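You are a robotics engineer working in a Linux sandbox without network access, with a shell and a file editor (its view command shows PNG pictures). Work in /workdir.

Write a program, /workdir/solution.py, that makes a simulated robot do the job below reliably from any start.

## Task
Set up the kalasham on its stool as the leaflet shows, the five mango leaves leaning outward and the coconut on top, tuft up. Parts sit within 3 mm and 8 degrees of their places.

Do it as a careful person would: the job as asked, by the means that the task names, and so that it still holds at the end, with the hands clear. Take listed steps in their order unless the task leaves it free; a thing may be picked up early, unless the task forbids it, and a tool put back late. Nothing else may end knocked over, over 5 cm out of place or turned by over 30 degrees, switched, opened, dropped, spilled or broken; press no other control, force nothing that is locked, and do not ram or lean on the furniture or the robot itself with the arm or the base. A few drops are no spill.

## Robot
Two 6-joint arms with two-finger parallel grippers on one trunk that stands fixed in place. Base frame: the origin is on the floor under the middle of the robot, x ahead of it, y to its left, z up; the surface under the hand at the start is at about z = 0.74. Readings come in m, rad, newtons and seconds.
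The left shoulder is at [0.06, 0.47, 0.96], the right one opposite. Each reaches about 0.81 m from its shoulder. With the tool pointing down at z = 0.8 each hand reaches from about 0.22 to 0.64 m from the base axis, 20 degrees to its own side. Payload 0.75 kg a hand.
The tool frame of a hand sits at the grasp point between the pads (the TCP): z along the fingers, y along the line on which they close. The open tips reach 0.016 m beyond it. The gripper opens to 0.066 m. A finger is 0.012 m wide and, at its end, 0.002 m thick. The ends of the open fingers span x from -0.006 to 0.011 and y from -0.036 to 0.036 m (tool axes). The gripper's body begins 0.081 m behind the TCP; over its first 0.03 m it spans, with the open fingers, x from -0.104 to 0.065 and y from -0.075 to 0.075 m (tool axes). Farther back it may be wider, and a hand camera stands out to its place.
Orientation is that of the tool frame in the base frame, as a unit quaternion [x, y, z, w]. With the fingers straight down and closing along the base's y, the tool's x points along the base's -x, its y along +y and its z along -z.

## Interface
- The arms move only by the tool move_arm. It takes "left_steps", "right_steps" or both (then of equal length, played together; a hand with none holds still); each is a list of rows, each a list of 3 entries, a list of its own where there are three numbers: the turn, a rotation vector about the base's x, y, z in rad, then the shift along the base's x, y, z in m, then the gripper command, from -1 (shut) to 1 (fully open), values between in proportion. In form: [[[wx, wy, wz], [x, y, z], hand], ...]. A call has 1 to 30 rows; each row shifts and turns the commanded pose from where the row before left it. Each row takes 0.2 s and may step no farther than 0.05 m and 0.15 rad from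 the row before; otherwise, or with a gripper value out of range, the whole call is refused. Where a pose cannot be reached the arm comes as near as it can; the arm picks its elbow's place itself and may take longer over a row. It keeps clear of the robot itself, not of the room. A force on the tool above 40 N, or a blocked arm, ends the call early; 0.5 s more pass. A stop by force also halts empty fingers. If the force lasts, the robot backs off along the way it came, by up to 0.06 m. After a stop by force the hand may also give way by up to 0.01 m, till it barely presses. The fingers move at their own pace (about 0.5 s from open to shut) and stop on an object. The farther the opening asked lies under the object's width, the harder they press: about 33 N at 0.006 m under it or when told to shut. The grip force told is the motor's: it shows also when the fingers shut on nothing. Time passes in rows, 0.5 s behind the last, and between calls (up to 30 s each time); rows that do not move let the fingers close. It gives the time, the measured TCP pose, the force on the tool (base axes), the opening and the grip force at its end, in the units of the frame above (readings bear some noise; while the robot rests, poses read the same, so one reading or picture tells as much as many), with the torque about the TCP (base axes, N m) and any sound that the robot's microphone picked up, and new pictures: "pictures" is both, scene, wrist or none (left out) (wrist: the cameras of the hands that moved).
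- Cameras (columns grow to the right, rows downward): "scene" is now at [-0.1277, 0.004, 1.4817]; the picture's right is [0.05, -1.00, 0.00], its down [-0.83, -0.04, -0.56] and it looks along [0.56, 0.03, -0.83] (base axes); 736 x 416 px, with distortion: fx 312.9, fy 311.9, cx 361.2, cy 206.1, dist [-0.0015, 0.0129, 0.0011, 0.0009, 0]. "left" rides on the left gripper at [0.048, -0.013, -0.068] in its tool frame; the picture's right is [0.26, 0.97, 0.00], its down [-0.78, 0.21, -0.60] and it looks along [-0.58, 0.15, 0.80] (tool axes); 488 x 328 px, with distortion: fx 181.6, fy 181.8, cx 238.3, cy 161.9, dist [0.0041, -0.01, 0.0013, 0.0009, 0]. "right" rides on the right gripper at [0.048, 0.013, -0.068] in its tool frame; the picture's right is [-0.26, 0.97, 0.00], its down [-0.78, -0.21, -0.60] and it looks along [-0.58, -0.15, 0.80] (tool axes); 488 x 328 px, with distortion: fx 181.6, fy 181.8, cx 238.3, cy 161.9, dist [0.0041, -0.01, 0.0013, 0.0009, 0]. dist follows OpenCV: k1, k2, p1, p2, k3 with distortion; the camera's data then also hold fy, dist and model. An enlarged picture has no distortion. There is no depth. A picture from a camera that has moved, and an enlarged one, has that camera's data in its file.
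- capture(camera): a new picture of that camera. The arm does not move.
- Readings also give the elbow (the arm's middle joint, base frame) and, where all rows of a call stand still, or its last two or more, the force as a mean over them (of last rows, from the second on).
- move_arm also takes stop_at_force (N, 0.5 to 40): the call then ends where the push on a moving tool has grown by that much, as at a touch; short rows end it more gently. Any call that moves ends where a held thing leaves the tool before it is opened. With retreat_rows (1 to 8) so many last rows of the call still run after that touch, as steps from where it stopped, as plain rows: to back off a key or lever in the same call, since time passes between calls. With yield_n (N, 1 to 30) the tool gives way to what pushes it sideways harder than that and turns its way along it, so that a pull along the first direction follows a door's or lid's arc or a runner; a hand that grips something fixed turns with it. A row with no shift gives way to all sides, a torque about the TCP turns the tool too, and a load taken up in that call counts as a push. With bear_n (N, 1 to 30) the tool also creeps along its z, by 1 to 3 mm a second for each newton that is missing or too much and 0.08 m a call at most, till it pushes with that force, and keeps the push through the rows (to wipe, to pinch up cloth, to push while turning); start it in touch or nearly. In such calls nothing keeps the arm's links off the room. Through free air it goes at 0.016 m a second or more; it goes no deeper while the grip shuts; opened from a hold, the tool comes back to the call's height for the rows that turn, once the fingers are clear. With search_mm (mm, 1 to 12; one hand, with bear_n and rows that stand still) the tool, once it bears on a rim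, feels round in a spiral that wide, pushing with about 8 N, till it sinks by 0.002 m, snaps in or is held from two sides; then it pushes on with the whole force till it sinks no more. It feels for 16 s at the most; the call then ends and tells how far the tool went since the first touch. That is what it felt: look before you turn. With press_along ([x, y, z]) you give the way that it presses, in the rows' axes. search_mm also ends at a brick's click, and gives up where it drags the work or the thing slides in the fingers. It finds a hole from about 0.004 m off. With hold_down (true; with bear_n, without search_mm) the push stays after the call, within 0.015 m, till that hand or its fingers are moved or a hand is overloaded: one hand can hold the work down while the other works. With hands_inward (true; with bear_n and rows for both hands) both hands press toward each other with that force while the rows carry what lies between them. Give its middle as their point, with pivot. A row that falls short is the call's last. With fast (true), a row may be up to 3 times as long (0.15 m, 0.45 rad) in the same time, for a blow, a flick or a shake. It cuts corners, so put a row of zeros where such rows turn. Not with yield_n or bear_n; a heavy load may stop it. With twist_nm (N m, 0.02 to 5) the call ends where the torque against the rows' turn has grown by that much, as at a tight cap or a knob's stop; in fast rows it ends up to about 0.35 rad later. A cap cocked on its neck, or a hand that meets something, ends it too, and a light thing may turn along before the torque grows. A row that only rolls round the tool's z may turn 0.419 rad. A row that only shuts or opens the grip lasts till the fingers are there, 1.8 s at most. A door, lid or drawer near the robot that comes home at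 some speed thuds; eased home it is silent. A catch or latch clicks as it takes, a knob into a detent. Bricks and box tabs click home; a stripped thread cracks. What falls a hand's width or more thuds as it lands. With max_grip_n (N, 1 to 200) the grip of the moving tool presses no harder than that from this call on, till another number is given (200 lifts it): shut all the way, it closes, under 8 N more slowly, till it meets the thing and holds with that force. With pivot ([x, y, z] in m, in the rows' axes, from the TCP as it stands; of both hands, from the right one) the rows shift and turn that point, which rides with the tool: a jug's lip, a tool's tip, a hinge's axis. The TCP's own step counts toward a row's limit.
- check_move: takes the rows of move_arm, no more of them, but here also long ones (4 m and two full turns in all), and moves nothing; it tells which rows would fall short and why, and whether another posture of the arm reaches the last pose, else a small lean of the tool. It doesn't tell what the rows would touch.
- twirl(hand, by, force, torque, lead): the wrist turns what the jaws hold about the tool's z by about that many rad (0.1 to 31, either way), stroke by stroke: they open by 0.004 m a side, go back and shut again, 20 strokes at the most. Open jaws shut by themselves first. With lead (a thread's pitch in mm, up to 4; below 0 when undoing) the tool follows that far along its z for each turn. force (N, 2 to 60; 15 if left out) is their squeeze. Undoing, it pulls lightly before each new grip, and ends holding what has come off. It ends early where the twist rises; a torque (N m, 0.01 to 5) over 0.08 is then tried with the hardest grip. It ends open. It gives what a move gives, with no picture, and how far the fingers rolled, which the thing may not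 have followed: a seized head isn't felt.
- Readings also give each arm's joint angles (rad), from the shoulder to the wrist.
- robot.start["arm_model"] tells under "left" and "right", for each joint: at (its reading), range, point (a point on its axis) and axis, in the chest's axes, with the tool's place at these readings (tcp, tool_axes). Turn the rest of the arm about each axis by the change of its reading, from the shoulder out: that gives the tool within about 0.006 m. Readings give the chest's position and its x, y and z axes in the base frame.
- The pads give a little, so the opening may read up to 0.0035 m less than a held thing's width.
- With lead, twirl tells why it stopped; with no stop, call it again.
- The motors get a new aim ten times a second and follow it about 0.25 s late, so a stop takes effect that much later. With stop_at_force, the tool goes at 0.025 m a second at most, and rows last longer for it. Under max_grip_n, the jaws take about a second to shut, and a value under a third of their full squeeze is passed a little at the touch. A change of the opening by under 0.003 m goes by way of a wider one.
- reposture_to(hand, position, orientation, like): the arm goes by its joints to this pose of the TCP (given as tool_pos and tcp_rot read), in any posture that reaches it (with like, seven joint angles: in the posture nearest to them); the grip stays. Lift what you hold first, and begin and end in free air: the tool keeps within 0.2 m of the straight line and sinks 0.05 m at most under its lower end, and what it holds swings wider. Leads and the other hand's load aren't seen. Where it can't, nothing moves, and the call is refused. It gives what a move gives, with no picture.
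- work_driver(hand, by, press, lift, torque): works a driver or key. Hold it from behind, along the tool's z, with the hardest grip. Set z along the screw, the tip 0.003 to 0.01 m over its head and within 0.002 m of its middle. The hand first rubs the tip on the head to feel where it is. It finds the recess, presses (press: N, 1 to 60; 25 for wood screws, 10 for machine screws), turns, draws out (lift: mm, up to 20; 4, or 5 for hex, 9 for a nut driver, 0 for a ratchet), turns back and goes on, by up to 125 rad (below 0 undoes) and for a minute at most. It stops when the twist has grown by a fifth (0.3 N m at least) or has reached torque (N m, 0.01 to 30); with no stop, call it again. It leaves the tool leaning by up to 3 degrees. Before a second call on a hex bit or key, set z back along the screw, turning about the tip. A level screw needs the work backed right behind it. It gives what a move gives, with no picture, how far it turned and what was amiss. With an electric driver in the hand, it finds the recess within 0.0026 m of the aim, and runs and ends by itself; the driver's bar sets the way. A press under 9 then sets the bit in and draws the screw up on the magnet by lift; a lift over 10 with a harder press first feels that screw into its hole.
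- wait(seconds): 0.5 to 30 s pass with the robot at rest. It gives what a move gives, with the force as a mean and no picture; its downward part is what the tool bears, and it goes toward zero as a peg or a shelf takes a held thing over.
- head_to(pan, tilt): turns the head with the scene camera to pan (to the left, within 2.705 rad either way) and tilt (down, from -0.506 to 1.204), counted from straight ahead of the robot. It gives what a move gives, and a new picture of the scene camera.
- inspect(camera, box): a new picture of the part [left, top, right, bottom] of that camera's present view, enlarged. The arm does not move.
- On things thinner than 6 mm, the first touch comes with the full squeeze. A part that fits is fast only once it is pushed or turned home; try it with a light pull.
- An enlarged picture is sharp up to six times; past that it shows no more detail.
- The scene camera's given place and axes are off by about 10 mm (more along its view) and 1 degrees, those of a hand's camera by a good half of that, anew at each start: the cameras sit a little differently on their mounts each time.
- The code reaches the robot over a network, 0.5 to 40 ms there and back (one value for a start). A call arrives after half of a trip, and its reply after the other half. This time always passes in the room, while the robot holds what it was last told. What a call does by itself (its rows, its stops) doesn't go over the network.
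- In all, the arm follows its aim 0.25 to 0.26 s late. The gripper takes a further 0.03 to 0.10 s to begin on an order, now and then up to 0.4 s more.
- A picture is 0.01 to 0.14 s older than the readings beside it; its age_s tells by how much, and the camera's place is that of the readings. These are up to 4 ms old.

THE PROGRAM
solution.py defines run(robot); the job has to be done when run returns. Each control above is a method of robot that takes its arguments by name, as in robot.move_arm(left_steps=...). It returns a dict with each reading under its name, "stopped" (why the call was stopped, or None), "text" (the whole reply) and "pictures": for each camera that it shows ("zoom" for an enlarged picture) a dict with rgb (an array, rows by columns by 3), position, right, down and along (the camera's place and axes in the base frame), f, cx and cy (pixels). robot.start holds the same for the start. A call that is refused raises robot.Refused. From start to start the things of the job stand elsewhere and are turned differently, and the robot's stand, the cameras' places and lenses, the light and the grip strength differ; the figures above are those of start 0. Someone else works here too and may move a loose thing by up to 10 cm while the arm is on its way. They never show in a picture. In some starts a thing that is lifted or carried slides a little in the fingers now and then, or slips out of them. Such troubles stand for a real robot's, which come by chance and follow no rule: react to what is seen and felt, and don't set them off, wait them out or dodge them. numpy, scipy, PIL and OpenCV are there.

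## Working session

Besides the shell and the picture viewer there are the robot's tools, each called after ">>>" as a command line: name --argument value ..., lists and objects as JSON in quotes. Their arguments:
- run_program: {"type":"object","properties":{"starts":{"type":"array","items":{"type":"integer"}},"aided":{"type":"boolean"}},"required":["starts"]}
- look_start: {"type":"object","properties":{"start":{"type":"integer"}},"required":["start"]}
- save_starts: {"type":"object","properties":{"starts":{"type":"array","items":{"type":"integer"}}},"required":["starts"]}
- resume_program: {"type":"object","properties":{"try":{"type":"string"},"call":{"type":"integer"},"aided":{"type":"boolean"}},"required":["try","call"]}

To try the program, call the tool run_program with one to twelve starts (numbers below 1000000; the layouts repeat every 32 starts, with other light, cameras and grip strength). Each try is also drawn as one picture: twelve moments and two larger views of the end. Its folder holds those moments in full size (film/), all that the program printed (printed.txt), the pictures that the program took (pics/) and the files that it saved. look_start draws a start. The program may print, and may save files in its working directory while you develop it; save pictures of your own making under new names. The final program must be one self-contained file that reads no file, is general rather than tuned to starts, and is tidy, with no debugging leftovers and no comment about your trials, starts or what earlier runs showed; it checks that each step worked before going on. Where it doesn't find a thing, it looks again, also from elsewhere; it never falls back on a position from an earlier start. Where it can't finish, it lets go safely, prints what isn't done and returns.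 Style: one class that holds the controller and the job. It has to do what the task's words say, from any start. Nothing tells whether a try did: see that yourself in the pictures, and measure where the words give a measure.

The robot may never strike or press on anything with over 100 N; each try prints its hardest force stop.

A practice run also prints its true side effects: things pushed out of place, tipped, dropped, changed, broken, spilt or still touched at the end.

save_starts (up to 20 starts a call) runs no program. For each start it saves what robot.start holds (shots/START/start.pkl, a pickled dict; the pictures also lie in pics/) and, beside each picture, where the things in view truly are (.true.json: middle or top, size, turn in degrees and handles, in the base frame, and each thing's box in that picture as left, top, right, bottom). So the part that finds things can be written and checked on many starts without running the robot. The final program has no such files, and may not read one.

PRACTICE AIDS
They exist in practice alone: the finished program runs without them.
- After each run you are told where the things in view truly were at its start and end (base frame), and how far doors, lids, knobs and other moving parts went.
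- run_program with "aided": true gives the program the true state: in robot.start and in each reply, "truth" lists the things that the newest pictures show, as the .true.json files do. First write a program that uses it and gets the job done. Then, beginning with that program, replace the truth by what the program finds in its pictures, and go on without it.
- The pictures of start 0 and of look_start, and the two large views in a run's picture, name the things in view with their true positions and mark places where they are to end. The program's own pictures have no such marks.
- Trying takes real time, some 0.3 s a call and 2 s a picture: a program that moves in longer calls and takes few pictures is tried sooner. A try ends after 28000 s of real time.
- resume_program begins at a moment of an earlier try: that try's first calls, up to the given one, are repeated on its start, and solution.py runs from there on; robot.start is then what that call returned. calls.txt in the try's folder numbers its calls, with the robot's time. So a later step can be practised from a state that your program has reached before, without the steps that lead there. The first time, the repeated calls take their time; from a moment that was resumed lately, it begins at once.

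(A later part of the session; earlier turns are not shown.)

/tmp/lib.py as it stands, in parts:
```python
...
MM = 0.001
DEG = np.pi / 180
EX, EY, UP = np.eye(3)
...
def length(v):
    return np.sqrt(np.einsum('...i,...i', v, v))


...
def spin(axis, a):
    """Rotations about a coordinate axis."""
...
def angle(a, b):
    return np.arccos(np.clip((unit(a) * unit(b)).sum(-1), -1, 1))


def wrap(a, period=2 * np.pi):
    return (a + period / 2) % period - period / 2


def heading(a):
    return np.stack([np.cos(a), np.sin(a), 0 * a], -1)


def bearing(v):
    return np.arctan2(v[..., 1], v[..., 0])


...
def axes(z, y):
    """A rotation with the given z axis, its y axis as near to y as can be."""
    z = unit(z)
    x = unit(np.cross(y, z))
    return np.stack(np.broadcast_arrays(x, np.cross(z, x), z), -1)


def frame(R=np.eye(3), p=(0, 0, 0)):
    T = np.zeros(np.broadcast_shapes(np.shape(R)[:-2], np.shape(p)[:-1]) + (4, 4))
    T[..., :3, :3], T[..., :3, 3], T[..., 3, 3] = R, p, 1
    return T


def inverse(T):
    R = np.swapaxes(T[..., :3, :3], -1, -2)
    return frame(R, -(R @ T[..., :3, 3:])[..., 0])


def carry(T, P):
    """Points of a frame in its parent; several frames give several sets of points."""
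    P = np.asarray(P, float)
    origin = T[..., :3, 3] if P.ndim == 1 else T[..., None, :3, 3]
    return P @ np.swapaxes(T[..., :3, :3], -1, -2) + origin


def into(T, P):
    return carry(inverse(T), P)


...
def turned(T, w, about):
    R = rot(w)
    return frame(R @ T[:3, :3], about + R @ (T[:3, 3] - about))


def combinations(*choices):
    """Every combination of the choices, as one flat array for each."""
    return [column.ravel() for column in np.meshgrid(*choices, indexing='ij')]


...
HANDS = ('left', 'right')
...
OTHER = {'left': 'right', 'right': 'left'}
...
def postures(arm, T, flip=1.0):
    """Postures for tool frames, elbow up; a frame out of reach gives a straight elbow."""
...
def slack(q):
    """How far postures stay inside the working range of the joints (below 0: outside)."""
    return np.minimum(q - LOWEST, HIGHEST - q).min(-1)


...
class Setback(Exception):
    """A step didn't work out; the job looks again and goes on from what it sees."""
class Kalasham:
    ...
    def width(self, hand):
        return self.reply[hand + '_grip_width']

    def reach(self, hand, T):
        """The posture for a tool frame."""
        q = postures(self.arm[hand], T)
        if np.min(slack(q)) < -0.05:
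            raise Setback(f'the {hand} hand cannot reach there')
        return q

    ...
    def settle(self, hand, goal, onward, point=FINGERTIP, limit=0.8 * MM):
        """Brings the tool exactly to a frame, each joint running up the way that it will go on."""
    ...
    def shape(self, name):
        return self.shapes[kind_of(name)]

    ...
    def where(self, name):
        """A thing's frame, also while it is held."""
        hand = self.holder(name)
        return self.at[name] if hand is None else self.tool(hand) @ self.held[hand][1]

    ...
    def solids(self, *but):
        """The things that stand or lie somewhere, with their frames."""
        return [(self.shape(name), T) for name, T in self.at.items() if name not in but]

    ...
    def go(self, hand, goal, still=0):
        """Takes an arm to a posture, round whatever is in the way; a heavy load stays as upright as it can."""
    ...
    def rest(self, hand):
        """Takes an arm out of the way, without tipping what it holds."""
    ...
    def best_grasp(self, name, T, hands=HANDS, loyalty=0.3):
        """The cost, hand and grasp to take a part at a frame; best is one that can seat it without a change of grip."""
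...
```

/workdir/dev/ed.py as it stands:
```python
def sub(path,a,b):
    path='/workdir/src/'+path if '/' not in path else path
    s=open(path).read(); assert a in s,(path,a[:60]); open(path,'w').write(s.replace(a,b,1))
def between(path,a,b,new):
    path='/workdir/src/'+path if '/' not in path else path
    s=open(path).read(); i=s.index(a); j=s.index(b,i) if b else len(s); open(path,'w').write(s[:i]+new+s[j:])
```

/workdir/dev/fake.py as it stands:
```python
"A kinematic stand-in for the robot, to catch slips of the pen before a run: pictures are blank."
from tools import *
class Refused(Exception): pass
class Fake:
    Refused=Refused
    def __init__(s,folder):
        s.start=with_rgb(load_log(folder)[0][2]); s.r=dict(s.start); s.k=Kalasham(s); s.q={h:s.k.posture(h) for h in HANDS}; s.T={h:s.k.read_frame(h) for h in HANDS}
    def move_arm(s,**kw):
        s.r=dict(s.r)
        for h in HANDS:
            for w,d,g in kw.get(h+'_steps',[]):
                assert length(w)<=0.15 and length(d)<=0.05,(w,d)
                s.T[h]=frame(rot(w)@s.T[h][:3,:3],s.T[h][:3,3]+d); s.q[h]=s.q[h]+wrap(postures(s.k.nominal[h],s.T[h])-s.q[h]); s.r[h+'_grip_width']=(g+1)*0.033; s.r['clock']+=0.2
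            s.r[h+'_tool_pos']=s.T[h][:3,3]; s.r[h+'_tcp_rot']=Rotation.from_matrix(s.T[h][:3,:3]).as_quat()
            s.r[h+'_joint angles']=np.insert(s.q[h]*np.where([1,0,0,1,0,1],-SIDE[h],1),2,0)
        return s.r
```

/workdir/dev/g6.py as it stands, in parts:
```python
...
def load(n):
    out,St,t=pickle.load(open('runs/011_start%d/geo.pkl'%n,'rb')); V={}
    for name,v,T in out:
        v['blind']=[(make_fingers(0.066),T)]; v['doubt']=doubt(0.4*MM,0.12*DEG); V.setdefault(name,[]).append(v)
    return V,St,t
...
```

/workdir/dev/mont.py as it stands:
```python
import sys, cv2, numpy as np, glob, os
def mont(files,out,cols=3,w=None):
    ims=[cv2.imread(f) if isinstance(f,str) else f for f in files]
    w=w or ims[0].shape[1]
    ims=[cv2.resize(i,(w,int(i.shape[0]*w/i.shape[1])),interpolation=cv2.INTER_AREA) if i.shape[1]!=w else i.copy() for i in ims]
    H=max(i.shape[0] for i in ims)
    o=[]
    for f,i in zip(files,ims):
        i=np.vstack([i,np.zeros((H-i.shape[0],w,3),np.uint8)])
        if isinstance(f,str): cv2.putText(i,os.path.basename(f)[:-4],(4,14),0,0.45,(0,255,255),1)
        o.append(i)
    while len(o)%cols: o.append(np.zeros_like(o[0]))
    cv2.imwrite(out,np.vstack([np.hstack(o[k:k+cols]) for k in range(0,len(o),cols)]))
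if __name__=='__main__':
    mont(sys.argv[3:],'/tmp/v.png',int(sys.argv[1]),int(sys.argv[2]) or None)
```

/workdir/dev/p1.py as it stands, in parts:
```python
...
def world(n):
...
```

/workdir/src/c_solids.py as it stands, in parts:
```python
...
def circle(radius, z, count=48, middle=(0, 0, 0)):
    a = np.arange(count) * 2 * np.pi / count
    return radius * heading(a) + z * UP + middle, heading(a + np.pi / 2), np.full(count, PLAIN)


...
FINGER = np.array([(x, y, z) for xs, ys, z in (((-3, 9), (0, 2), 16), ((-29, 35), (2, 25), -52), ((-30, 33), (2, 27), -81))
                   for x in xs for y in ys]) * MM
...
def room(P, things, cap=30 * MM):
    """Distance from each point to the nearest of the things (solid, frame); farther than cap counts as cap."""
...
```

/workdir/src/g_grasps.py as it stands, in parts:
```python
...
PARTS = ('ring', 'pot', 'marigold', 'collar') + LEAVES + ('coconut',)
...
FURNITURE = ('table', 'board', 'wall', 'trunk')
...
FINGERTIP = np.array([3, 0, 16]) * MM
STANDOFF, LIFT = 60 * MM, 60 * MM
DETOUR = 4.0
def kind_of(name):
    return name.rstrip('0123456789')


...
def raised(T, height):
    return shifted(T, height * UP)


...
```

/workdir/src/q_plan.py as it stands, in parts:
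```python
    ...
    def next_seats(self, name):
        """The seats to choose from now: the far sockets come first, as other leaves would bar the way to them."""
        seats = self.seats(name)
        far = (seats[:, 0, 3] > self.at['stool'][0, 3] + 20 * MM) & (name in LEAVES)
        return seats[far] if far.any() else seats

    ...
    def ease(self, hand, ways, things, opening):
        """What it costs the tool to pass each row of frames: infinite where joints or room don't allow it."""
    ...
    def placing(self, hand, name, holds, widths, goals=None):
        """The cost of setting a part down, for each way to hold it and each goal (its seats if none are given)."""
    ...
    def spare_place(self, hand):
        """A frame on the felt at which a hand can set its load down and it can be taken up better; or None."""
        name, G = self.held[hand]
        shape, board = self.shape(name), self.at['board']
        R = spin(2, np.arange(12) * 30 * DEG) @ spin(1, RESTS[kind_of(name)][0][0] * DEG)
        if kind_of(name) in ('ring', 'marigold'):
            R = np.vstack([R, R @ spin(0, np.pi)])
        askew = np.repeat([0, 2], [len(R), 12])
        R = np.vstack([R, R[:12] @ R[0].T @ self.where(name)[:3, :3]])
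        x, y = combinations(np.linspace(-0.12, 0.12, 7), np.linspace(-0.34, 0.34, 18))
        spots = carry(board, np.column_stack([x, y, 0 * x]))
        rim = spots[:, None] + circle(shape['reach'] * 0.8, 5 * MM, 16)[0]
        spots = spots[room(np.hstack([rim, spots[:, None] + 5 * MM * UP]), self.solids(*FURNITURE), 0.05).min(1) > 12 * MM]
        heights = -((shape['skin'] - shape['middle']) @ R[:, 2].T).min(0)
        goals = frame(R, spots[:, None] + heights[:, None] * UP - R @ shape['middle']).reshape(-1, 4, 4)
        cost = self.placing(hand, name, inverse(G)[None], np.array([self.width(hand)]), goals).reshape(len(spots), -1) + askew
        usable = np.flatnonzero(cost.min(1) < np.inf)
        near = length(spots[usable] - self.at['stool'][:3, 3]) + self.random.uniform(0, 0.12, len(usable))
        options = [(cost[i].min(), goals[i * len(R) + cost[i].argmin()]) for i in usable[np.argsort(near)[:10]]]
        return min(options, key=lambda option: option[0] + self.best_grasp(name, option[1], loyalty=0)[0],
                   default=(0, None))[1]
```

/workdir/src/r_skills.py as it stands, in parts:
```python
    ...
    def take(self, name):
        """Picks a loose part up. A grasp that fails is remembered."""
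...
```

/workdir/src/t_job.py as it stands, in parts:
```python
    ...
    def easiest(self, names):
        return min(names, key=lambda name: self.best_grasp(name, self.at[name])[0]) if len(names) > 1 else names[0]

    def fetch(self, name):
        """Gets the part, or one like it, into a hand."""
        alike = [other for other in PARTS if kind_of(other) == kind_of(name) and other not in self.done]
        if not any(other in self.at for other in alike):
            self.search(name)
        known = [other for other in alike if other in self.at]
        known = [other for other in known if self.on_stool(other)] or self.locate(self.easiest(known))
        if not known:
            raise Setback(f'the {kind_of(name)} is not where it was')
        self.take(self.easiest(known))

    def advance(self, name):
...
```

```bash
cd /workdir; cat dev/t5.py dev/t3.py dev/p1.py; cat dev/dry.py
```

```text
def run(robot):
    k=Dev(Recorder(robot)); k.prepare(); h='left'
    def tell(tag):
        k.look('scene',k.extent('coconut',.06)); t=[x for x in k.robot.truth if 'coconut' in x['name']]
        k.say(tag,'tip',(carry(k.tool(h),FINGERTIP)*1000).round(1),'w %.1f'%(k.width(h)*1000),k.reply[h+'_finger_force'],k.reply[h+'_contact_force'],t and (t[0]['centre'],t[0]['tilt'],t[0]['yaw']))
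    for trial in range(2):
        if not k.locate('coconut'): return
        T=k.at['coconut']; c=carry(T,(0,0,.045)); out=unit(T[:3,2]*[1,1,0]); line=np.cross(UP,out); options=[]
        for lean,turn,roll in zip(*combinations(np.arange(0,66,5),(12,0,-15,-30),(1,-1))):
            R=axes(out*np.sin(lean*DEG)-UP*np.cos(lean*DEG),roll*line); normal=out*np.sin(turn*DEG)+UP*np.cos(turn*DEG)
            corner=max([np.array([-3,0,16])*MM,np.array([9,0,16])*MM],key=lambda p:-(R@p)@normal)
            tool=frame(R,c+normal*21*MM-R@corner); q=postures(k.arm[h],np.array([tool,raised(tool,.035),raised(back(tool,.03),.02)]))
            if slack(q).min()>0.03 and turn<70-lean: options.append((abs(turn-8)/10+lean/60+np.exp(-slack(q).min()/.1),lean,turn,tool))
        _,lean,turn,tool=min(options,key=lambda o:o[0]); k.say('lean',lean,'turn',turn,c)
        k.opening[h]=WIDEST; k.go(h,k.reach(h,raised(back(tool,.03),.02)),still=2)
        k.settle(h,raised(back(tool,.008),.012),tool,limit=1.5*MM); tell('before')
        k.glide(h,tool,still=2); tell('touch')
        k.grip(h,0); tell('shut')
        try:
            for z in (.006,.015,.035): k.glide(h,raised(tool,z),still=1); tell('up')
            if k.width(h)>.05:
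                goal=shifted(tool,-out*.03); k.glide(h,raised(goal,.035),still=1); tell('over'); k.glide(h,goal,still=1); tell('down')
        except Setback as e: k.report('Setback %s'%e); tell('stopped')
        k.grip(h,WIDEST); k.glide(h,raised(back(k.tool(h),.03),.02)); tell('open'); k.rest(h)
def run(robot):
    k=Dev(Recorder(robot)); t0=time.process_time()
    k.prepare(); k.say({n:'%.0f'%(angle(T[:3,2],UP)/DEG) for n,T in k.at.items() if n in PARTS})
    def attempt(f,*a):
        try: return f(*a)
        except Setback as e: k.report('Setback: %s'%e)
    for name in [n for n in LEAVES if n in k.at and k.at[n][2,2]>0.9][:1]+['coconut']*int('coconut' in k.at and k.at['coconut'][2,2]<0.8):
        for trial in range(2):
            found=attempt(k.locate,name)
            if not found: break
            name=max(found,key=lambda n:k.at[n][2,2]); k.snap('advance',name)
            attempt(k.take,name); h=k.holder(name)
            if h:
                attempt(k.put_down,h); attempt(k.rest,h); attempt(k.locate,name); break
    k.say('cpu',time.process_time()-t0)
"offline planning statistics on the 32 layouts (true poses; leaves: rolled by guess)"
from tools import *
import json
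from fake import Fake
NAME=dict(ring='pot ring',pot='kalasham pot',marigold='marigold',collar='collar',coconut='coconut')
def world(n):
    k=Kalasham(Fake('runs/011_start34')); t=json.load(open(glob.glob(f'shots/{n}/pics/*scene.true.json')[0]))['things']
    b=tr(t,'board')[0]; B=frame(spin(2,b['yaw']*DEG+np.pi/2),np.r_[b['centre'][:2],FELT]); st=tr(t,'stool')[0]
    k.at.update(board=B,table=B,wall=B,rack=B,stand=B@frame(p=(0.08,0.31,0.009)),leaflet=B@frame(spin(1,27*DEG),(0.22,0,-0.009)),stool=frame(spin(2,st['yaw']*DEG),np.r_[st['centre'][:2],STOOL_TOP]))
    rng=np.random.default_rng(n); ground=[(k.shapes[x],B) for x in('table','board','rack')]
    for name,s in NAME.items():
        x=tr(t,s)
        if not x: x=[dict(centre=[.6,.3,.8],yaw=0,tilt=0)]
        x=x[0]; R=spin(2,x['yaw']*DEG)@spin(1,x['tilt']*DEG); k.at[name]=frame(R,x['centre']-R@k.shapes[name]['middle'])
    for name,x in zip(LEAVES,tr(t,'mango')):
        roll=np.arccos(np.clip(np.cos(x['tilt']*DEG)/np.cos(54.6*DEG),-1,1))*rng.choice([-1,1])
        R=spin(2,x['yaw']*DEG)@(spin(0,roll)@spin(1,54.6*DEG) if x['tilt']>20 else np.eye(3)); T=frame(R,x['centre']-R@k.shapes['leaf']['middle'])
        k.at[name]=lowered(k.shapes['leaf'],T,-UP,ground) if x['tilt']>20 else T
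    real=pickle.load(open('/workdir/dev/worlds.pkl','rb'))[n]; guess=[k.at[x] for x in LEAVES if x in k.at]; mid=k.shapes['leaf']['middle']; k.at=dict(real)
    for x in LEAVES:
        if x not in k.at: k.at[x]=max(guess,key=lambda T:min(length(carry(T,mid)-k.middle(o)) for o in LEAVES if o in k.at))
    for h in HANDS: k.wanted[h]=rest_posture(h)
    return k
def one(n):
    k=world(n); txt='%2d '%n; t0=time.process_time()
    for name in PARTS:
        k.relays.clear()
        if name in LEAVES: name=k.easiest([x for x in LEAVES if x not in k.done])
        c,h,g=k.best_grasp(name,k.at[name]); txt+='%s '%(name[:3] if name not in LEAVES else 'L'+name[-1])
        if h is None: txt+='NOPICK '; seat=k.next_seats(name)[0]
        else:
            txt+='%s%.1f'%(h[0],c)+('w' if name in LEAVES and g['width']>.02 else 's' if name in LEAVES and g['width']>.0025 else 'f' if name=='pot' and g['width']<.02 else '')+('/%.0f'%(angle(g['at'][:3,1],k.grasps['leaf']['at'][g['base']][:3,1])/DEG) if name in LEAVES else ''); del k.at[name]
            for it in range(3):
                p=k.placing(h,name,g['holds'][None],np.array([g['width']]))[0]
                if p.min()<np.inf: break
                k.held[h]=(name,inverse(g['holds'])); k.reply=dict(k.reply,**{h+'_grip_width':g['width']})
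                if name in LEAVES:
                    m=k.meeting(h); k.held[h]=None
                    if m is None: txt+='>NOMEET'; break
                    h=OTHER[h]; g=m[1]; txt+='>'+h[0]
                else:
                    T=k.spare_place(h); k.held[h]=None
                    if T is None: txt+='>NOSPOT'; break
                    c,h,g=k.best_grasp(name,T); txt+='>%s%.1f'%(h[0],c)
            txt+='(%.1f) '%p.min(); seat=k.next_seats(name)[p.argmin()]
        k.at[name]=seat; k.done.append(name)
    print(txt+'%.0fs'%(time.process_time()-t0),flush=True)
if __name__=='__main__':
    cv2.setNumThreads(1)
    from multiprocessing import Pool
    Pool(2).map(one,[int(a) for a in sys.argv[1:]] or range(32),1)
"runs the job on a kinematic stand-in with blank pictures, to catch slips of the pen"
import p1, tools
from p1 import *
exec(compile(open('/workdir/dev/rec.py').read(),'rec.py','exec'),tools.__dict__)
from tools import Dev, Recorder, os
def inspect(s,camera,box):
    p=dict(s.start['pictures'][camera]); z=p['rgb'].shape[1]/(box[2]-box[0])
    p.update(rgb=np.full_like(p['rgb'],100),f=p['f']*z,cx=(p['cx']-box[0])*z,cy=(p['cy']-box[1])*z); return dict(pictures=dict(zoom=p))
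Fake.inspect=inspect
tools._rated=lambda kind,shape,result,views:dict(result,worth=1)
class Dry(Dev):
    def see(s,views,kind,near=None,least=0): return [n for n in PARTS if kind_of(n)==kind and n in s.at and n not in s.done and length(s.middle(n)-near)<.09]
    def misfit(s,name): a,b,c=super().misfit(name); return max(a-.001,0),b,c
    def asked(s,hand,q): return linkage(s.nominal[hand],q)[0]
    def pinch(s,hand,tool,grasp): s.gw=grasp['width']; super().pinch(hand,tool,grasp)
    def grip(s,hand,opening): super().grip(hand,opening or s.gw)
tools.fit=lambda parts,views,search=True,seed=0:([dict(T=p[1],match=1,count=50,per_view=[(1,25)]*len(views)) for p in parts],views)
def dry(n,quiet=False):
    w=world(n); os.makedirs('/tmp/dry',exist_ok=True); f=Fake('runs/011_start34'); os.chdir('/tmp/dry')
    k=Dry(Recorder(f)); k.at=w.at; k.robot.truth={}; k.white={c:np.ones(3) for c in k.lens}; fails=0; t0=time.process_time(); log=[]
    k.snap=k.picture=lambda *a:None
    if quiet: k.say=lambda *a:log.append(a[0])
    for h in HANDS: k.rest(h)
    k.ready=True; k.patience=4; k.report=lambda t:print(n,t); k.work(); k.finish()
    os.chdir('/workdir'); print(n,'done',len(k.done),'clock %.0f'%k.reply['clock'],'calls',k.robot.n,'cpu %.0f'%(time.process_time()-t0),'pass',log.count('pass'),'put',log.count('put down'),flush=True)
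def quiet(n): dry(n,True)
if __name__=='__main__':
    cv2.setNumThreads(1); A=[int(a) for a in sys.argv[1:]]
    if len(A)==1: dry(A[0])
    else:
        from multiprocessing import Pool
        Pool(2).map(quiet,A or range(32),1)
```

```bash
cd /workdir; export OMP_NUM_THREADS=1 OPENBLAS_NUM_THREADS=1; python3 dev/mont.py 2 736 shots/3/pics/*scene.png shots/10/pics/*scene.png shots/25/pics/*scene.png shots/27/pics/*scene.png; cat > /tmp/a.py <<'EOF'
import sys; sys.path.insert(0,'/workdir/dev')
from p1 import *
for n in list(range(32)):
    k=world(n); T=k.at['coconut']; c=carry(T,(0,0,.045)); b=into(k.at['board'],c)
    if T[2,2]<.8:
        out=c-k.arm['left']['shoulder']
        print(n,'belly',c.round(3),'board',b.round(3),'dist %.3f'%length(out[:2]),'axis vs out %.0f'%(wrap(bearing(T[:3,2])-bearing(out))/DEG),'tilt %.0f'%(angle(T[:3,2],UP)/DEG), 'cost',k.best_grasp('coconut',T)[:2], 'leaflet', into(k.at['leaflet'],c).round(3))
EOF
python3 /tmp/a.py
```

```text
1 belly [0.579 0.486 0.782] board [0.07  0.497 0.033] dist 0.519 axis vs out 91 tilt 109 cost (np.float64(4.460922354909998), 'left') leaflet [-0.115  0.441 -0.012]
3 belly [0.724 0.204 0.781] board [0.241 0.266 0.032] dist 0.715 axis vs out 10 tilt 107 cost (inf, None) leaflet [-0.03   0.316  0.03 ]
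4 belly [0.554 0.483 0.781] board [0.1   0.496 0.032] dist 0.494 axis vs out 91 tilt 108 cost (np.float64(1.4906721298818093), 'left') leaflet [-0.091  0.555 -0.   ]
8 belly [0.55  0.414 0.781] board [0.053 0.472 0.032] dist 0.493 axis vs out 106 tilt 108 cost (np.float64(4.3062045473149215), 'left') leaflet [-0.106  0.542 -0.008]
10 belly [0.78  0.275 0.781] board [0.284 0.293 0.032] dist 0.746 axis vs out 5 tilt 107 cost (inf, None) leaflet [0.053 0.344 0.073]
15 belly [0.483 0.482 0.78 ] board [0.034 0.509 0.031] dist 0.423 axis vs out 84 tilt 108 cost (np.float64(1.6023898404900483), 'left') leaflet [-0.146  0.555 -0.029]
21 belly [0.59  0.482 0.782] board [0.141 0.487 0.033] dist 0.530 axis vs out 87 tilt 109 cost (np.float64(1.1658030664538739), 'left') leaflet [-0.161  0.559 -0.035]
23 belly [0.626 0.448 0.781] board [0.111 0.507 0.032] dist 0.566 axis vs out 92 tilt 108 cost (np.float64(4.629407102179784), 'left') leaflet [-0.078  0.517  0.006]
25 belly [0.713 0.334 0.781] board [0.262 0.337 0.032] dist 0.667 axis vs out 7 tilt 109 cost (inf, None) leaflet [-0.001  0.402  0.045]
26 belly [0.552 0.4   0.781] board [0.05  0.461 0.032] dist 0.497 axis vs out 114 tilt 109 cost (np.float64(4.260770013257575), 'left') leaflet [-0.112  0.468 -0.012]
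27 belly [0.716 0.279 0.78 ] board [0.265 0.281 0.031] dist 0.683 axis vs out 12 tilt 108 cost (inf, None) leaflet [0.011 0.331 0.051]
```

View /tmp/v.png

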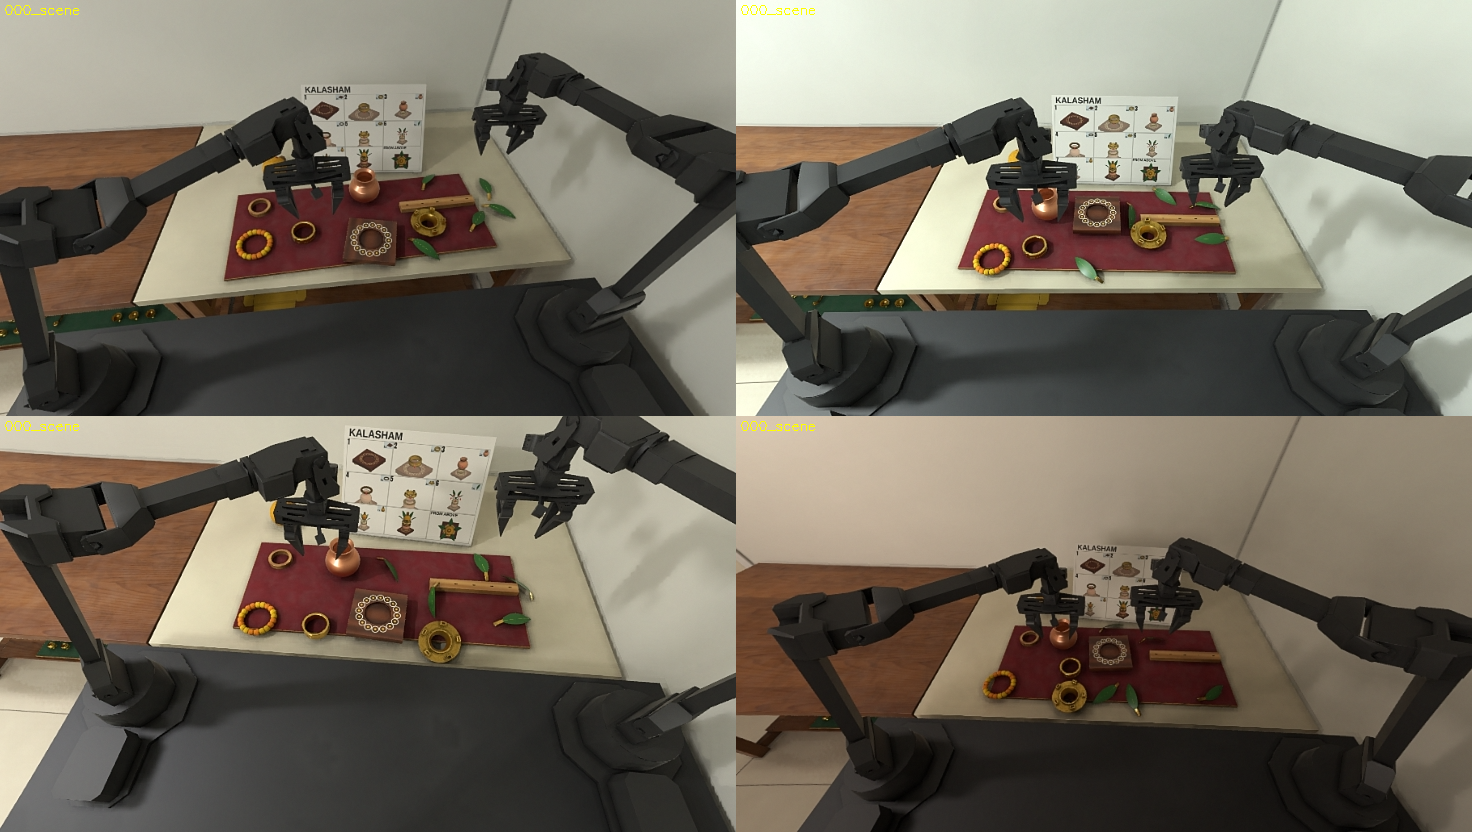

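```bash
cd /workdir; export OMP_NUM_THREADS=1 OPENBLAS_NUM_THREADS=1; cat > src/s_nudge.py <<'EOF'
    # ------------------------------------------------------------ moving what can't be grasped as it lies

    def turn_needed(self, belly):
        """The least turn about its belly, clear of other things, after which the lying coconut can be grasped."""
        T, things, ways = self.at['coconut'], self.solids('coconut', 'table', 'board'), [1, -1]
        for step in np.arange(20, 340, 20) * DEG:
            for way in list(ways):
                goal = turned(T, way * step * UP, belly)
                if room(carry(goal, self.shapes['coconut']['sparse']), things).min() < 0:
                    ways.remove(way)
                elif self.best_grasp('coconut', goal)[1]:
                    return way * (step + 10 * DEG)
        raise Setback('there is no way to grasp the coconut')

    def swivel_coconut(self):
        """Turns the lying coconut where it is, with both fingertips pressed on top of its belly."""
        belly = carry(self.at['coconut'], BELLY)
        hand, turn = HANDS[int(belly[1] < 0)], self.turn_needed(belly)
        lean, roll, way = combinations(np.arange(20, 61, 5) * DEG, (1, -1), np.sign(turn) * np.arange(-60, 61, 5) * DEG)
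        way = way + bearing(belly - self.arm[hand]['shoulder'])
        R = axes(heading(way) * np.sin(lean)[:, None] - UP * np.cos(lean)[:, None], roll[:, None] * heading(way + np.pi / 2))
        corners = np.where(R[:, 2, :1] > 0, FINGER[0], FINGER[2])
        tools = frame(R, belly + 32 * MM * UP - (R @ corners[..., None])[..., 0])
        cost = self.ease(hand, [raised(tools, height * MM) for height in (-10, 30)], self.solids('coconut'), 50 * MM)
        strokes = [(min(abs(turn), 5 * DEG * (last - first)) - 0.15 * cost[first:last + 1].max() - 0.2 * lean[first], first, last)
                   for first in range(len(tools)) for last in range(first + 3, first - first % 25 + 25)
                   if 5 * DEG * (last - first - 1) < abs(turn)]
        worth, first, last = max(strokes)
        if worth == -np.inf:
            raise Setback('the coconut is out of reach')
        tools = tools[first:last + 1]
        self.rest(OTHER[hand])
        self.opening[hand] = 50 * MM
        self.go(hand, self.reach(hand, raised(tools[0], 30 * MM)), still=2)
        self.settle(hand, raised(tools[0], 12 * MM), tools[0], limit=1.5 * MM)
        self.glide(hand, raised(tools[0], -10 * MM), still=1)
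        self.glide(hand, *raised(tools, -10 * MM), pace=0.3)
        self.glide(hand, raised(tools[-1], 30 * MM), pace=0.25)
EOF
cat > /tmp/ed9.py <<'EOF'
import sys; sys.path.insert(0,'/workdir/dev')
from ed import *
sub('g_grasps.py','''STANDOFF, LIFT''','''BELLY = 45 * MM * UP
STANDOFF, LIFT''')
sub('t_job.py','''        self.take(self.easiest(known))
''','''        name = self.easiest(known)
        if name == 'coconut' and self.best_grasp(name, self.at[name])[1] is None:
            return self.swivel_coconut()
        self.take(name)
''')
sub('q_plan.py','''        if kind_of(name) in ('ring', 'marigold'):
            R = np.vstack([R, R @ spin(0, np.pi)])
''','''        if name == 'coconut':
            goals = frame(R, self.at['stand'][:3, 3] - 6 * MM * UP)
            cost, = self.placing(hand, name, inverse(G)[None], np.array([self.width(hand)]), goals)
            if cost.min() < np.inf:
                return goals[cost.argmin()]
        if name in ('ring', 'marigold'):
            R = np.vstack([R, R @ spin(0, np.pi)])
''')
sub('q_plan.py','''        rim = spots[:, None] + circle(shape['reach'] * 0.8, 5 * MM, 16)[0]
        spots = spots[room(np.hstack([rim, spots[:, None] + 5 * MM * UP]), self.solids(*FURNITURE), 0.05).min(1) > 12 * MM]
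''','''        disc = np.vstack([circle(shape['reach'] * share, 5 * MM, 16)[0] for share in (0.2, 0.5, 0.8)])
        spots = spots[room(spots[:, None] + disc, self.solids(*FURNITURE), 0.05).min(1) > 12 * MM]
''')
EOF
python3 /tmp/ed9.py; cat dev/tools.py | head -30; cat > /tmp/a.py <<'EOF'
import sys; sys.path.insert(0,'/workdir/dev')
from p1 import *
for n in (3,10,25,27):
    k=world(n); 
    for name in PARTS[:-1]:
        k.at[name]=k.next_seats(name)[0]; k.done.append(name)
    log=[]
    k.rest=k.go=k.settle=lambda *a,**kw:None
    def glide(h,*F,**kw):
        if len(F)>1:
            a=wrap(bearing(F[-1][:3,2])-bearing(F[0][:3,2])); print(n,'stroke %.0f lean %.0f'%(a/DEG,angle(F[0][:3,2],-UP)/DEG), 'x up',F[0][2,0]>0, 'slack',slack(postures(k.arm[h],np.array(F))).round(2)[[0,len(F)//2,-1]])
            k.at['coconut']=turned(k.at['coconut'],a*UP,carry(k.at['coconut'],BELLY))
    k.glide=glide
    for i in range(8):
        t=time.time(); c,h,g=k.best_grasp('coconut',k.at['coconut'])
        if h: print('  grasp',c,'lean',angle((k.at['coconut']@g['at'])[:3,2],-UP)/DEG); break
        k.swivel_coconut(); print('   %.1fs'%(time.time()-t))
EOF
python3 /tmp/a.py
```

```text
import pickle, time, glob, sys, os
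_src=''.join(open(f).read() for f in sorted(glob.glob('/workdir/src/[a-y]_*.py'))); open('/tmp/lib.py','w').write(_src); exec(compile(_src,'/tmp/lib.py','exec'))
np.set_printoptions(precision=3, suppress=True, linewidth=170)
from mont import mont
def overlay(view,items,s=2,crop=None,pad=15):
    im=cv2.resize(np.ascontiguousarray(view['rgb'][...,::-1]),None,fx=s,fy=s,interpolation=cv2.INTER_CUBIC); al=[]
    for k,(shape,T) in enumerate(items):
        P,uv,n,kind=outline(view,shape,T,[it for j,it in enumerate(items) if j!=k]); al.append(uv)
        for p,nn,kk in zip(uv,n,kind):
            q=(p+0.5)*s-0.5
            cv2.circle(im,tuple(int(x*16) for x in q),16,[(255,255,0),(255,0,255),(255,255,255)][min(kk,2)],-1,cv2.LINE_AA,4)
            if kk==1 and crop=='n': cv2.line(im,tuple(int(x) for x in q),tuple(int(x) for x in q+nn*6),(255,0,255))
    if crop and sum(len(a) for a in al):
        a=np.vstack(al); c=(a.min(0)+a.max(0))/2; h=(a.max(0)-a.min(0)).max()/2+pad
        im=cv2.getRectSubPix(im,(int(2*h*s),int(2*h*s)),tuple(map(float,c*s)))
    return im
def geo_views():
    V,X,tr=pickle.load(open('/workdir/dev/geo.pkl','rb'))
    return {k:dict(rgb=v['rgb'],T=frame(v['R'],v['C']),f=v['f'],c=v['c'],blind=[],doubt=doubt(0.5*MM,0.15*DEG)) for k,v in V.items()},tr
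def shapefit(make,params,sig,T,views,rounds=5,spread=None):
    "params: dict name->value/tuple; sig: same keys -> sd"
    keys=list(params); sizes=[np.size(params[k]) for k in keys]
    x0=np.concatenate([np.ravel(params[k]) for k in keys]).astype(float); sg=np.concatenate([np.broadcast_to(np.ravel(sig[k]),n) for k,n in zip(keys,sizes)]).astype(float)
    def un(x): return {k:(tuple(v) if np.ndim(params[k]) else v[0]) for k,v in zip(keys,np.split(x,np.cumsum(sizes)[:-1]))}
    x=x0.copy(); spread=doubt(2*MM,2*DEG) if spread is None else spread
    (r,),views=fit([(make(**un(x)),T,spread)],views); T=r['T']; ux=np.zeros(len(x)); up=np.zeros(6+6*len(views))
    for it in range(rounds):
        width=max(1.0,4-it*0.6); sh=make(**un(x)); alt=[make(**un(x+np.eye(len(x))[j]*0.02)) for j in range(len(x))]
        A=[];b=[];W=[]; c=carry(T,sh['middle'])
        for k,v in enumerate(views):
3 stroke 60 lean 50 x up False slack [0.05 0.04 0.05]
   0.5s
3 stroke 60 lean 50 x up False slack [0.05 0.04 0.05]
   0.2s
  grasp 2.114629646536046 lean 49.12696354903026Traceback (most recent call last):
  File "/tmp/a.py", line 17, in <module>
    k.swivel_coconut(); print('   %.1fs'%(time.time()-t))
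    ~~~~~~~~~~~~~~~~^^
  File "/tmp/lib.py", line 2352, in swivel_coconut
    raise Setback('the coconut is out of reach')
tools.Setback: the coconut is out of reach
```

```bash
cd /workdir; export OMP_NUM_THREADS=1 OPENBLAS_NUM_THREADS=1; cat > /tmp/a.py <<'EOF'
import sys; sys.path.insert(0,'/workdir/dev')
from p1 import *
for n in (10,3):
  k=world(n); belly=carry(k.at['coconut'],BELLY)
  for roll in (1,-1):
    for lean in range(35,76,5):
        way=np.arange(-60,61,10)*DEG+bearing(belly-k.arm['left']['shoulder']); L=lean*DEG+0*way
        R = axes(heading(way) * np.sin(L)[:, None] - UP * np.cos(L)[:, None], roll * heading(way + np.pi / 2))
        corners = np.where(R[:, 2, :1] > 0, FINGER[0], FINGER[2])
        tools = frame(R, belly + 32 * MM * UP - (R @ corners[..., None])[..., 0])
        q=postures(k.arm['left'],raised(tools,-.005))
        print(n,roll,lean,'xup',R[0,2,0]>0,slack(q).round(2),q[6].round(2))
import pickle
print({j:v['range'] for j,v in enumerate(pickle.load(open('shots/3/start.pkl','rb'))['arm_model']['left']['joints'])})
EOF
python3 /tmp/a.py
```

```text
10 1 35 xup False [-0.22 -0.22 -0.22 -0.22 -0.22 -0.22 -0.22 -0.22 -0.22 -0.22 -0.22 -0.22 -0.22] [-0.26  1.33  0.2   0.    1.01 -0.  ]
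10 1 40 xup False [-0.22 -0.22 -0.22 -0.22 -0.22 -0.22 -0.22 -0.22 -0.22 -0.22 -0.22 -0.22 -0.22] [-0.26  1.34  0.2  -0.    0.9   0.  ]
10 1 45 xup False [-0.22 -0.22 -0.22 -0.22 -0.22 -0.09 -0.06 -0.09 -0.22 -0.22 -0.22 -0.22 -0.22] [-0.26  1.23  0.47 -0.    0.66  0.  ]
10 1 50 xup False [-0.22 -0.22 -0.22 -0.22 -0.06  0.01  0.03  0.01 -0.06 -0.22 -0.22 -0.22 -0.22] [-0.26  1.14  0.7   0.    0.43 -0.  ]
10 1 55 xup False [-0.23 -0.24 -0.24 -0.17 -0.    0.06  0.03  0.06 -0.   -0.17 -0.24 -0.24 -0.23] [-0.26  1.09  0.84  0.    0.25 -0.  ]
10 1 60 xup False [-0.26 -0.26 -0.26 -0.09  0.03  0.01 -0.13  0.01  0.03 -0.09 -0.26 -0.26 -0.26] [-0.26  1.07  0.93 -0.    0.09 -0.  ]
10 1 65 xup False [-0.28 -0.29 -0.29 -0.07  0.03 -0.   -0.19 -0.    0.03 -0.07 -0.29 -0.29 -0.28] [-0.26  1.07  1.01  3.14  0.07 -3.14]
10 1 70 xup False [-0.31 -0.31 -0.32 -0.07  0.03  0.07 -0.19  0.07  0.03 -0.07 -0.32 -0.31 -0.31] [-0.26  1.08  1.05 -3.14  0.21 -3.14]
10 1 75 xup False [-0.33 -0.34 -0.35 -0.09  0.01  0.06 -0.19  0.06  0.01 -0.09 -0.35 -0.34 -0.33] [-0.26  1.1   1.08  3.14  0.35 -3.14]
10 -1 35 xup True [-0.22 -0.22 -0.22 -0.22 -0.22 -0.22 -0.22 -0.22 -0.22 -0.22 -0.22 -0.22 -0.22] [-0.26  1.33  0.2   0.    1.    3.14]
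10 -1 40 xup True [-0.22 -0.22 -0.22 -0.22 -0.22 -0.22 -0.22 -0.22 -0.22 -0.22 -0.22 -0.22 -0.22] [-0.26  1.35  0.2   0.    0.9   3.14]
10 -1 45 xup True [-0.22 -0.22 -0.22 -0.22 -0.22 -0.05 -0.19 -0.05 -0.22 -0.22 -0.22 -0.22 -0.22] [-0.26  1.19  0.56 -0.    0.61  3.14]
10 -1 50 xup True [-0.22 -0.22 -0.22 -0.22 -0.04  0.03 -0.19  0.03 -0.04 -0.22 -0.22 -0.22 -0.22] [-0.26  1.12  0.75  0.    0.4   3.14]
10 -1 55 xup True [-0.24 -0.24 -0.25 -0.13  0.01  0.07 -0.19  0.07  0.01 -0.13 -0.25 -0.24 -0.24] [-0.26  1.09  0.87 -0.    0.23 -3.14]
10 -1 60 xup True [-0.27 -0.27 -0.27 -0.08  0.03  0.   -0.19  0.    0.03 -0.08 -0.27 -0.27 -0.27] [-0.26  1.07  0.96 -0.    0.07 -3.14]
10 -1 65 xup True [-0.29 -0.29 -0.3  -0.07  0.03  0.   -0.19  0.    0.03 -0.07 -0.3  -0.29 -0.29] [-0.26  1.07  1.02  3.14  0.09  0.  ]
10 -1 70 xup True [-0.32 -0.32 -0.33 -0.07  0.02  0.07 -0.19  0.07  0.02 -0.07 -0.33 -0.32 -0.32] [-0.26  1.08  1.06  3.14  0.23  0.  ]
10 -1 75 xup True [-0.34 -0.35 -0.36 -0.09  0.    0.05 -0.19  0.05  0.   -0.09 -0.36 -0.35 -0.34] [-0.26  1.1   1.09  3.14  0.36  0.  ]
3 1 35 xup False [-0.22 -0.22 -0.22 -0.22 -0.22 -0.04 -0.01 -0.04 -0.22 -0.22 -0.22 -0.22 -0.22] [-0.38  1.18  0.48  0.    0.86  0.  ]
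3 1 40 xup False [-0.22 -0.22 -0.22 -0.12  0.03  0.08  0.1   0.08  0.03 -0.12 -0.22 -0.22 -0.22] [-0.38  1.07  0.74  0.    0.63 -0.  ]
3 1 45 xup False [-0.22 -0.22 -0.22  0.01  0.1   0.14  0.16  0.14  0.1   0.01 -0.22 -0.22 -0.22] [-0.38  1.01  0.9   0.    0.44  0.  ]
3 1 50 xup False [-0.22 -0.22 -0.1   0.06  0.14  0.12  0.05  0.12  0.14  0.06 -0.1  -0.22 -0.22] [-0.38  0.98  1.02 -0.    0.27 -0.  ]
3 1 55 xup False [-0.24 -0.24 -0.05  0.08  0.16  0.01 -0.11  0.01  0.16  0.08 -0.05 -0.24 -0.24] [-0.38  0.96  1.11  0.    0.11 -0.  ]
3 1 60 xup False [-0.26 -0.26 -0.03  0.09  0.16 -0.02 -0.19 -0.02  0.16  0.09 -0.03 -0.26 -0.26] [-0.38  0.96  1.18  3.14  0.04 -3.14]
3 1 65 xup False [-0.29 -0.29 -0.03  0.09  0.16  0.05 -0.19  0.05  0.16  0.09 -0.03 -0.29 -0.29] [-0.38  0.96  1.23  3.14  0.19  3.14]
3 1 70 xup False [-0.31 -0.32 -0.04  0.08  0.14  0.16 -0.19  0.16  0.14  0.08 -0.04 -0.32 -0.31] [-0.38  0.98  1.27  3.14  0.33 -3.14]
3 1 75 xup False [-0.34 -0.35 -0.06  0.05  0.12  0.16 -0.19  0.16  0.12  0.05 -0.06 -0.35 -0.34] [-0.38  1.    1.3   3.14  0.46 -3.14]
3 -1 35 xup True [-0.22 -0.22 -0.22 -0.22 -0.07  0.01 -0.19  0.01 -0.07 -0.22 -0.22 -0.22 -0.22] [-0.38  1.14  0.58  0.    0.81  3.14]
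3 -1 40 xup True [-0.22 -0.22 -0.22 -0.06  0.06  0.1  -0.19  0.1   0.06 -0.06 -0.22 -0.22 -0.22] [-0.38  1.05  0.79  0.    0.6  -3.14]
3 -1 45 xup True [-0.22 -0.22 -0.22  0.03  0.11  0.15 -0.19  0.15  0.11  0.03 -0.22 -0.22 -0.22] [-0.38  1.    0.94 -0.    0.42 -3.14]
3 -1 50 xup True [-0.22 -0.22 -0.08  0.07  0.14  0.1  -0.19  0.1   0.14  0.07 -0.08 -0.22 -0.22] [-0.38  0.97  1.05  0.    0.25  3.14]
3 -1 55 xup True [-0.24 -0.25 -0.04  0.09  0.16  0.   -0.19  0.    0.16  0.09 -0.04 -0.25 -0.24] [-0.38  0.96  1.13  0.    0.09  3.14]
3 -1 60 xup True [-0.27 -0.27 -0.03  0.09  0.16 -0.01 -0.19 -0.01  0.16  0.09 -0.03 -0.27 -0.27] [-0.38  0.96  1.2   3.14  0.06  0.  ]
3 -1 65 xup True [-0.29 -0.3  -0.03  0.09  0.15  0.06 -0.19  0.06  0.15  0.09 -0.03 -0.3  -0.29] [-0.38  0.97  1.25  3.14  0.21  0.  ]
3 -1 70 xup True [-0.32 -0.33 -0.05  0.07  0.14  0.17 -0.19  0.17  0.14  0.07 -0.05 -0.33 -0.32] [-0.38  0.98  1.28 -3.14  0.34  0.  ]
3 -1 75 xup True [-0.35 -0.36 -0.07  0.04  0.11  0.15 -0.19  0.15  0.11  0.04 -0.07 -0.36 -0.35] [-0.38  1.01  1.3   3.14  0.48  0.  ]Traceback (most recent call last):
  File "/tmp/a.py", line 14, in <module>
    print({j:v['range'] for j,v in enumerate(pickle.load(open('shots/3/start.pkl','rb'))['arm_model']['left']['joints'])})
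                                             ~~~~~~~~~~~~~~~~~~~~~~~~~~~~~~~~~~~~~~~~~~~~~~~~~~~~~~~~~~~~~~~~^^^^^^^^^^
KeyError: 'joints'
```

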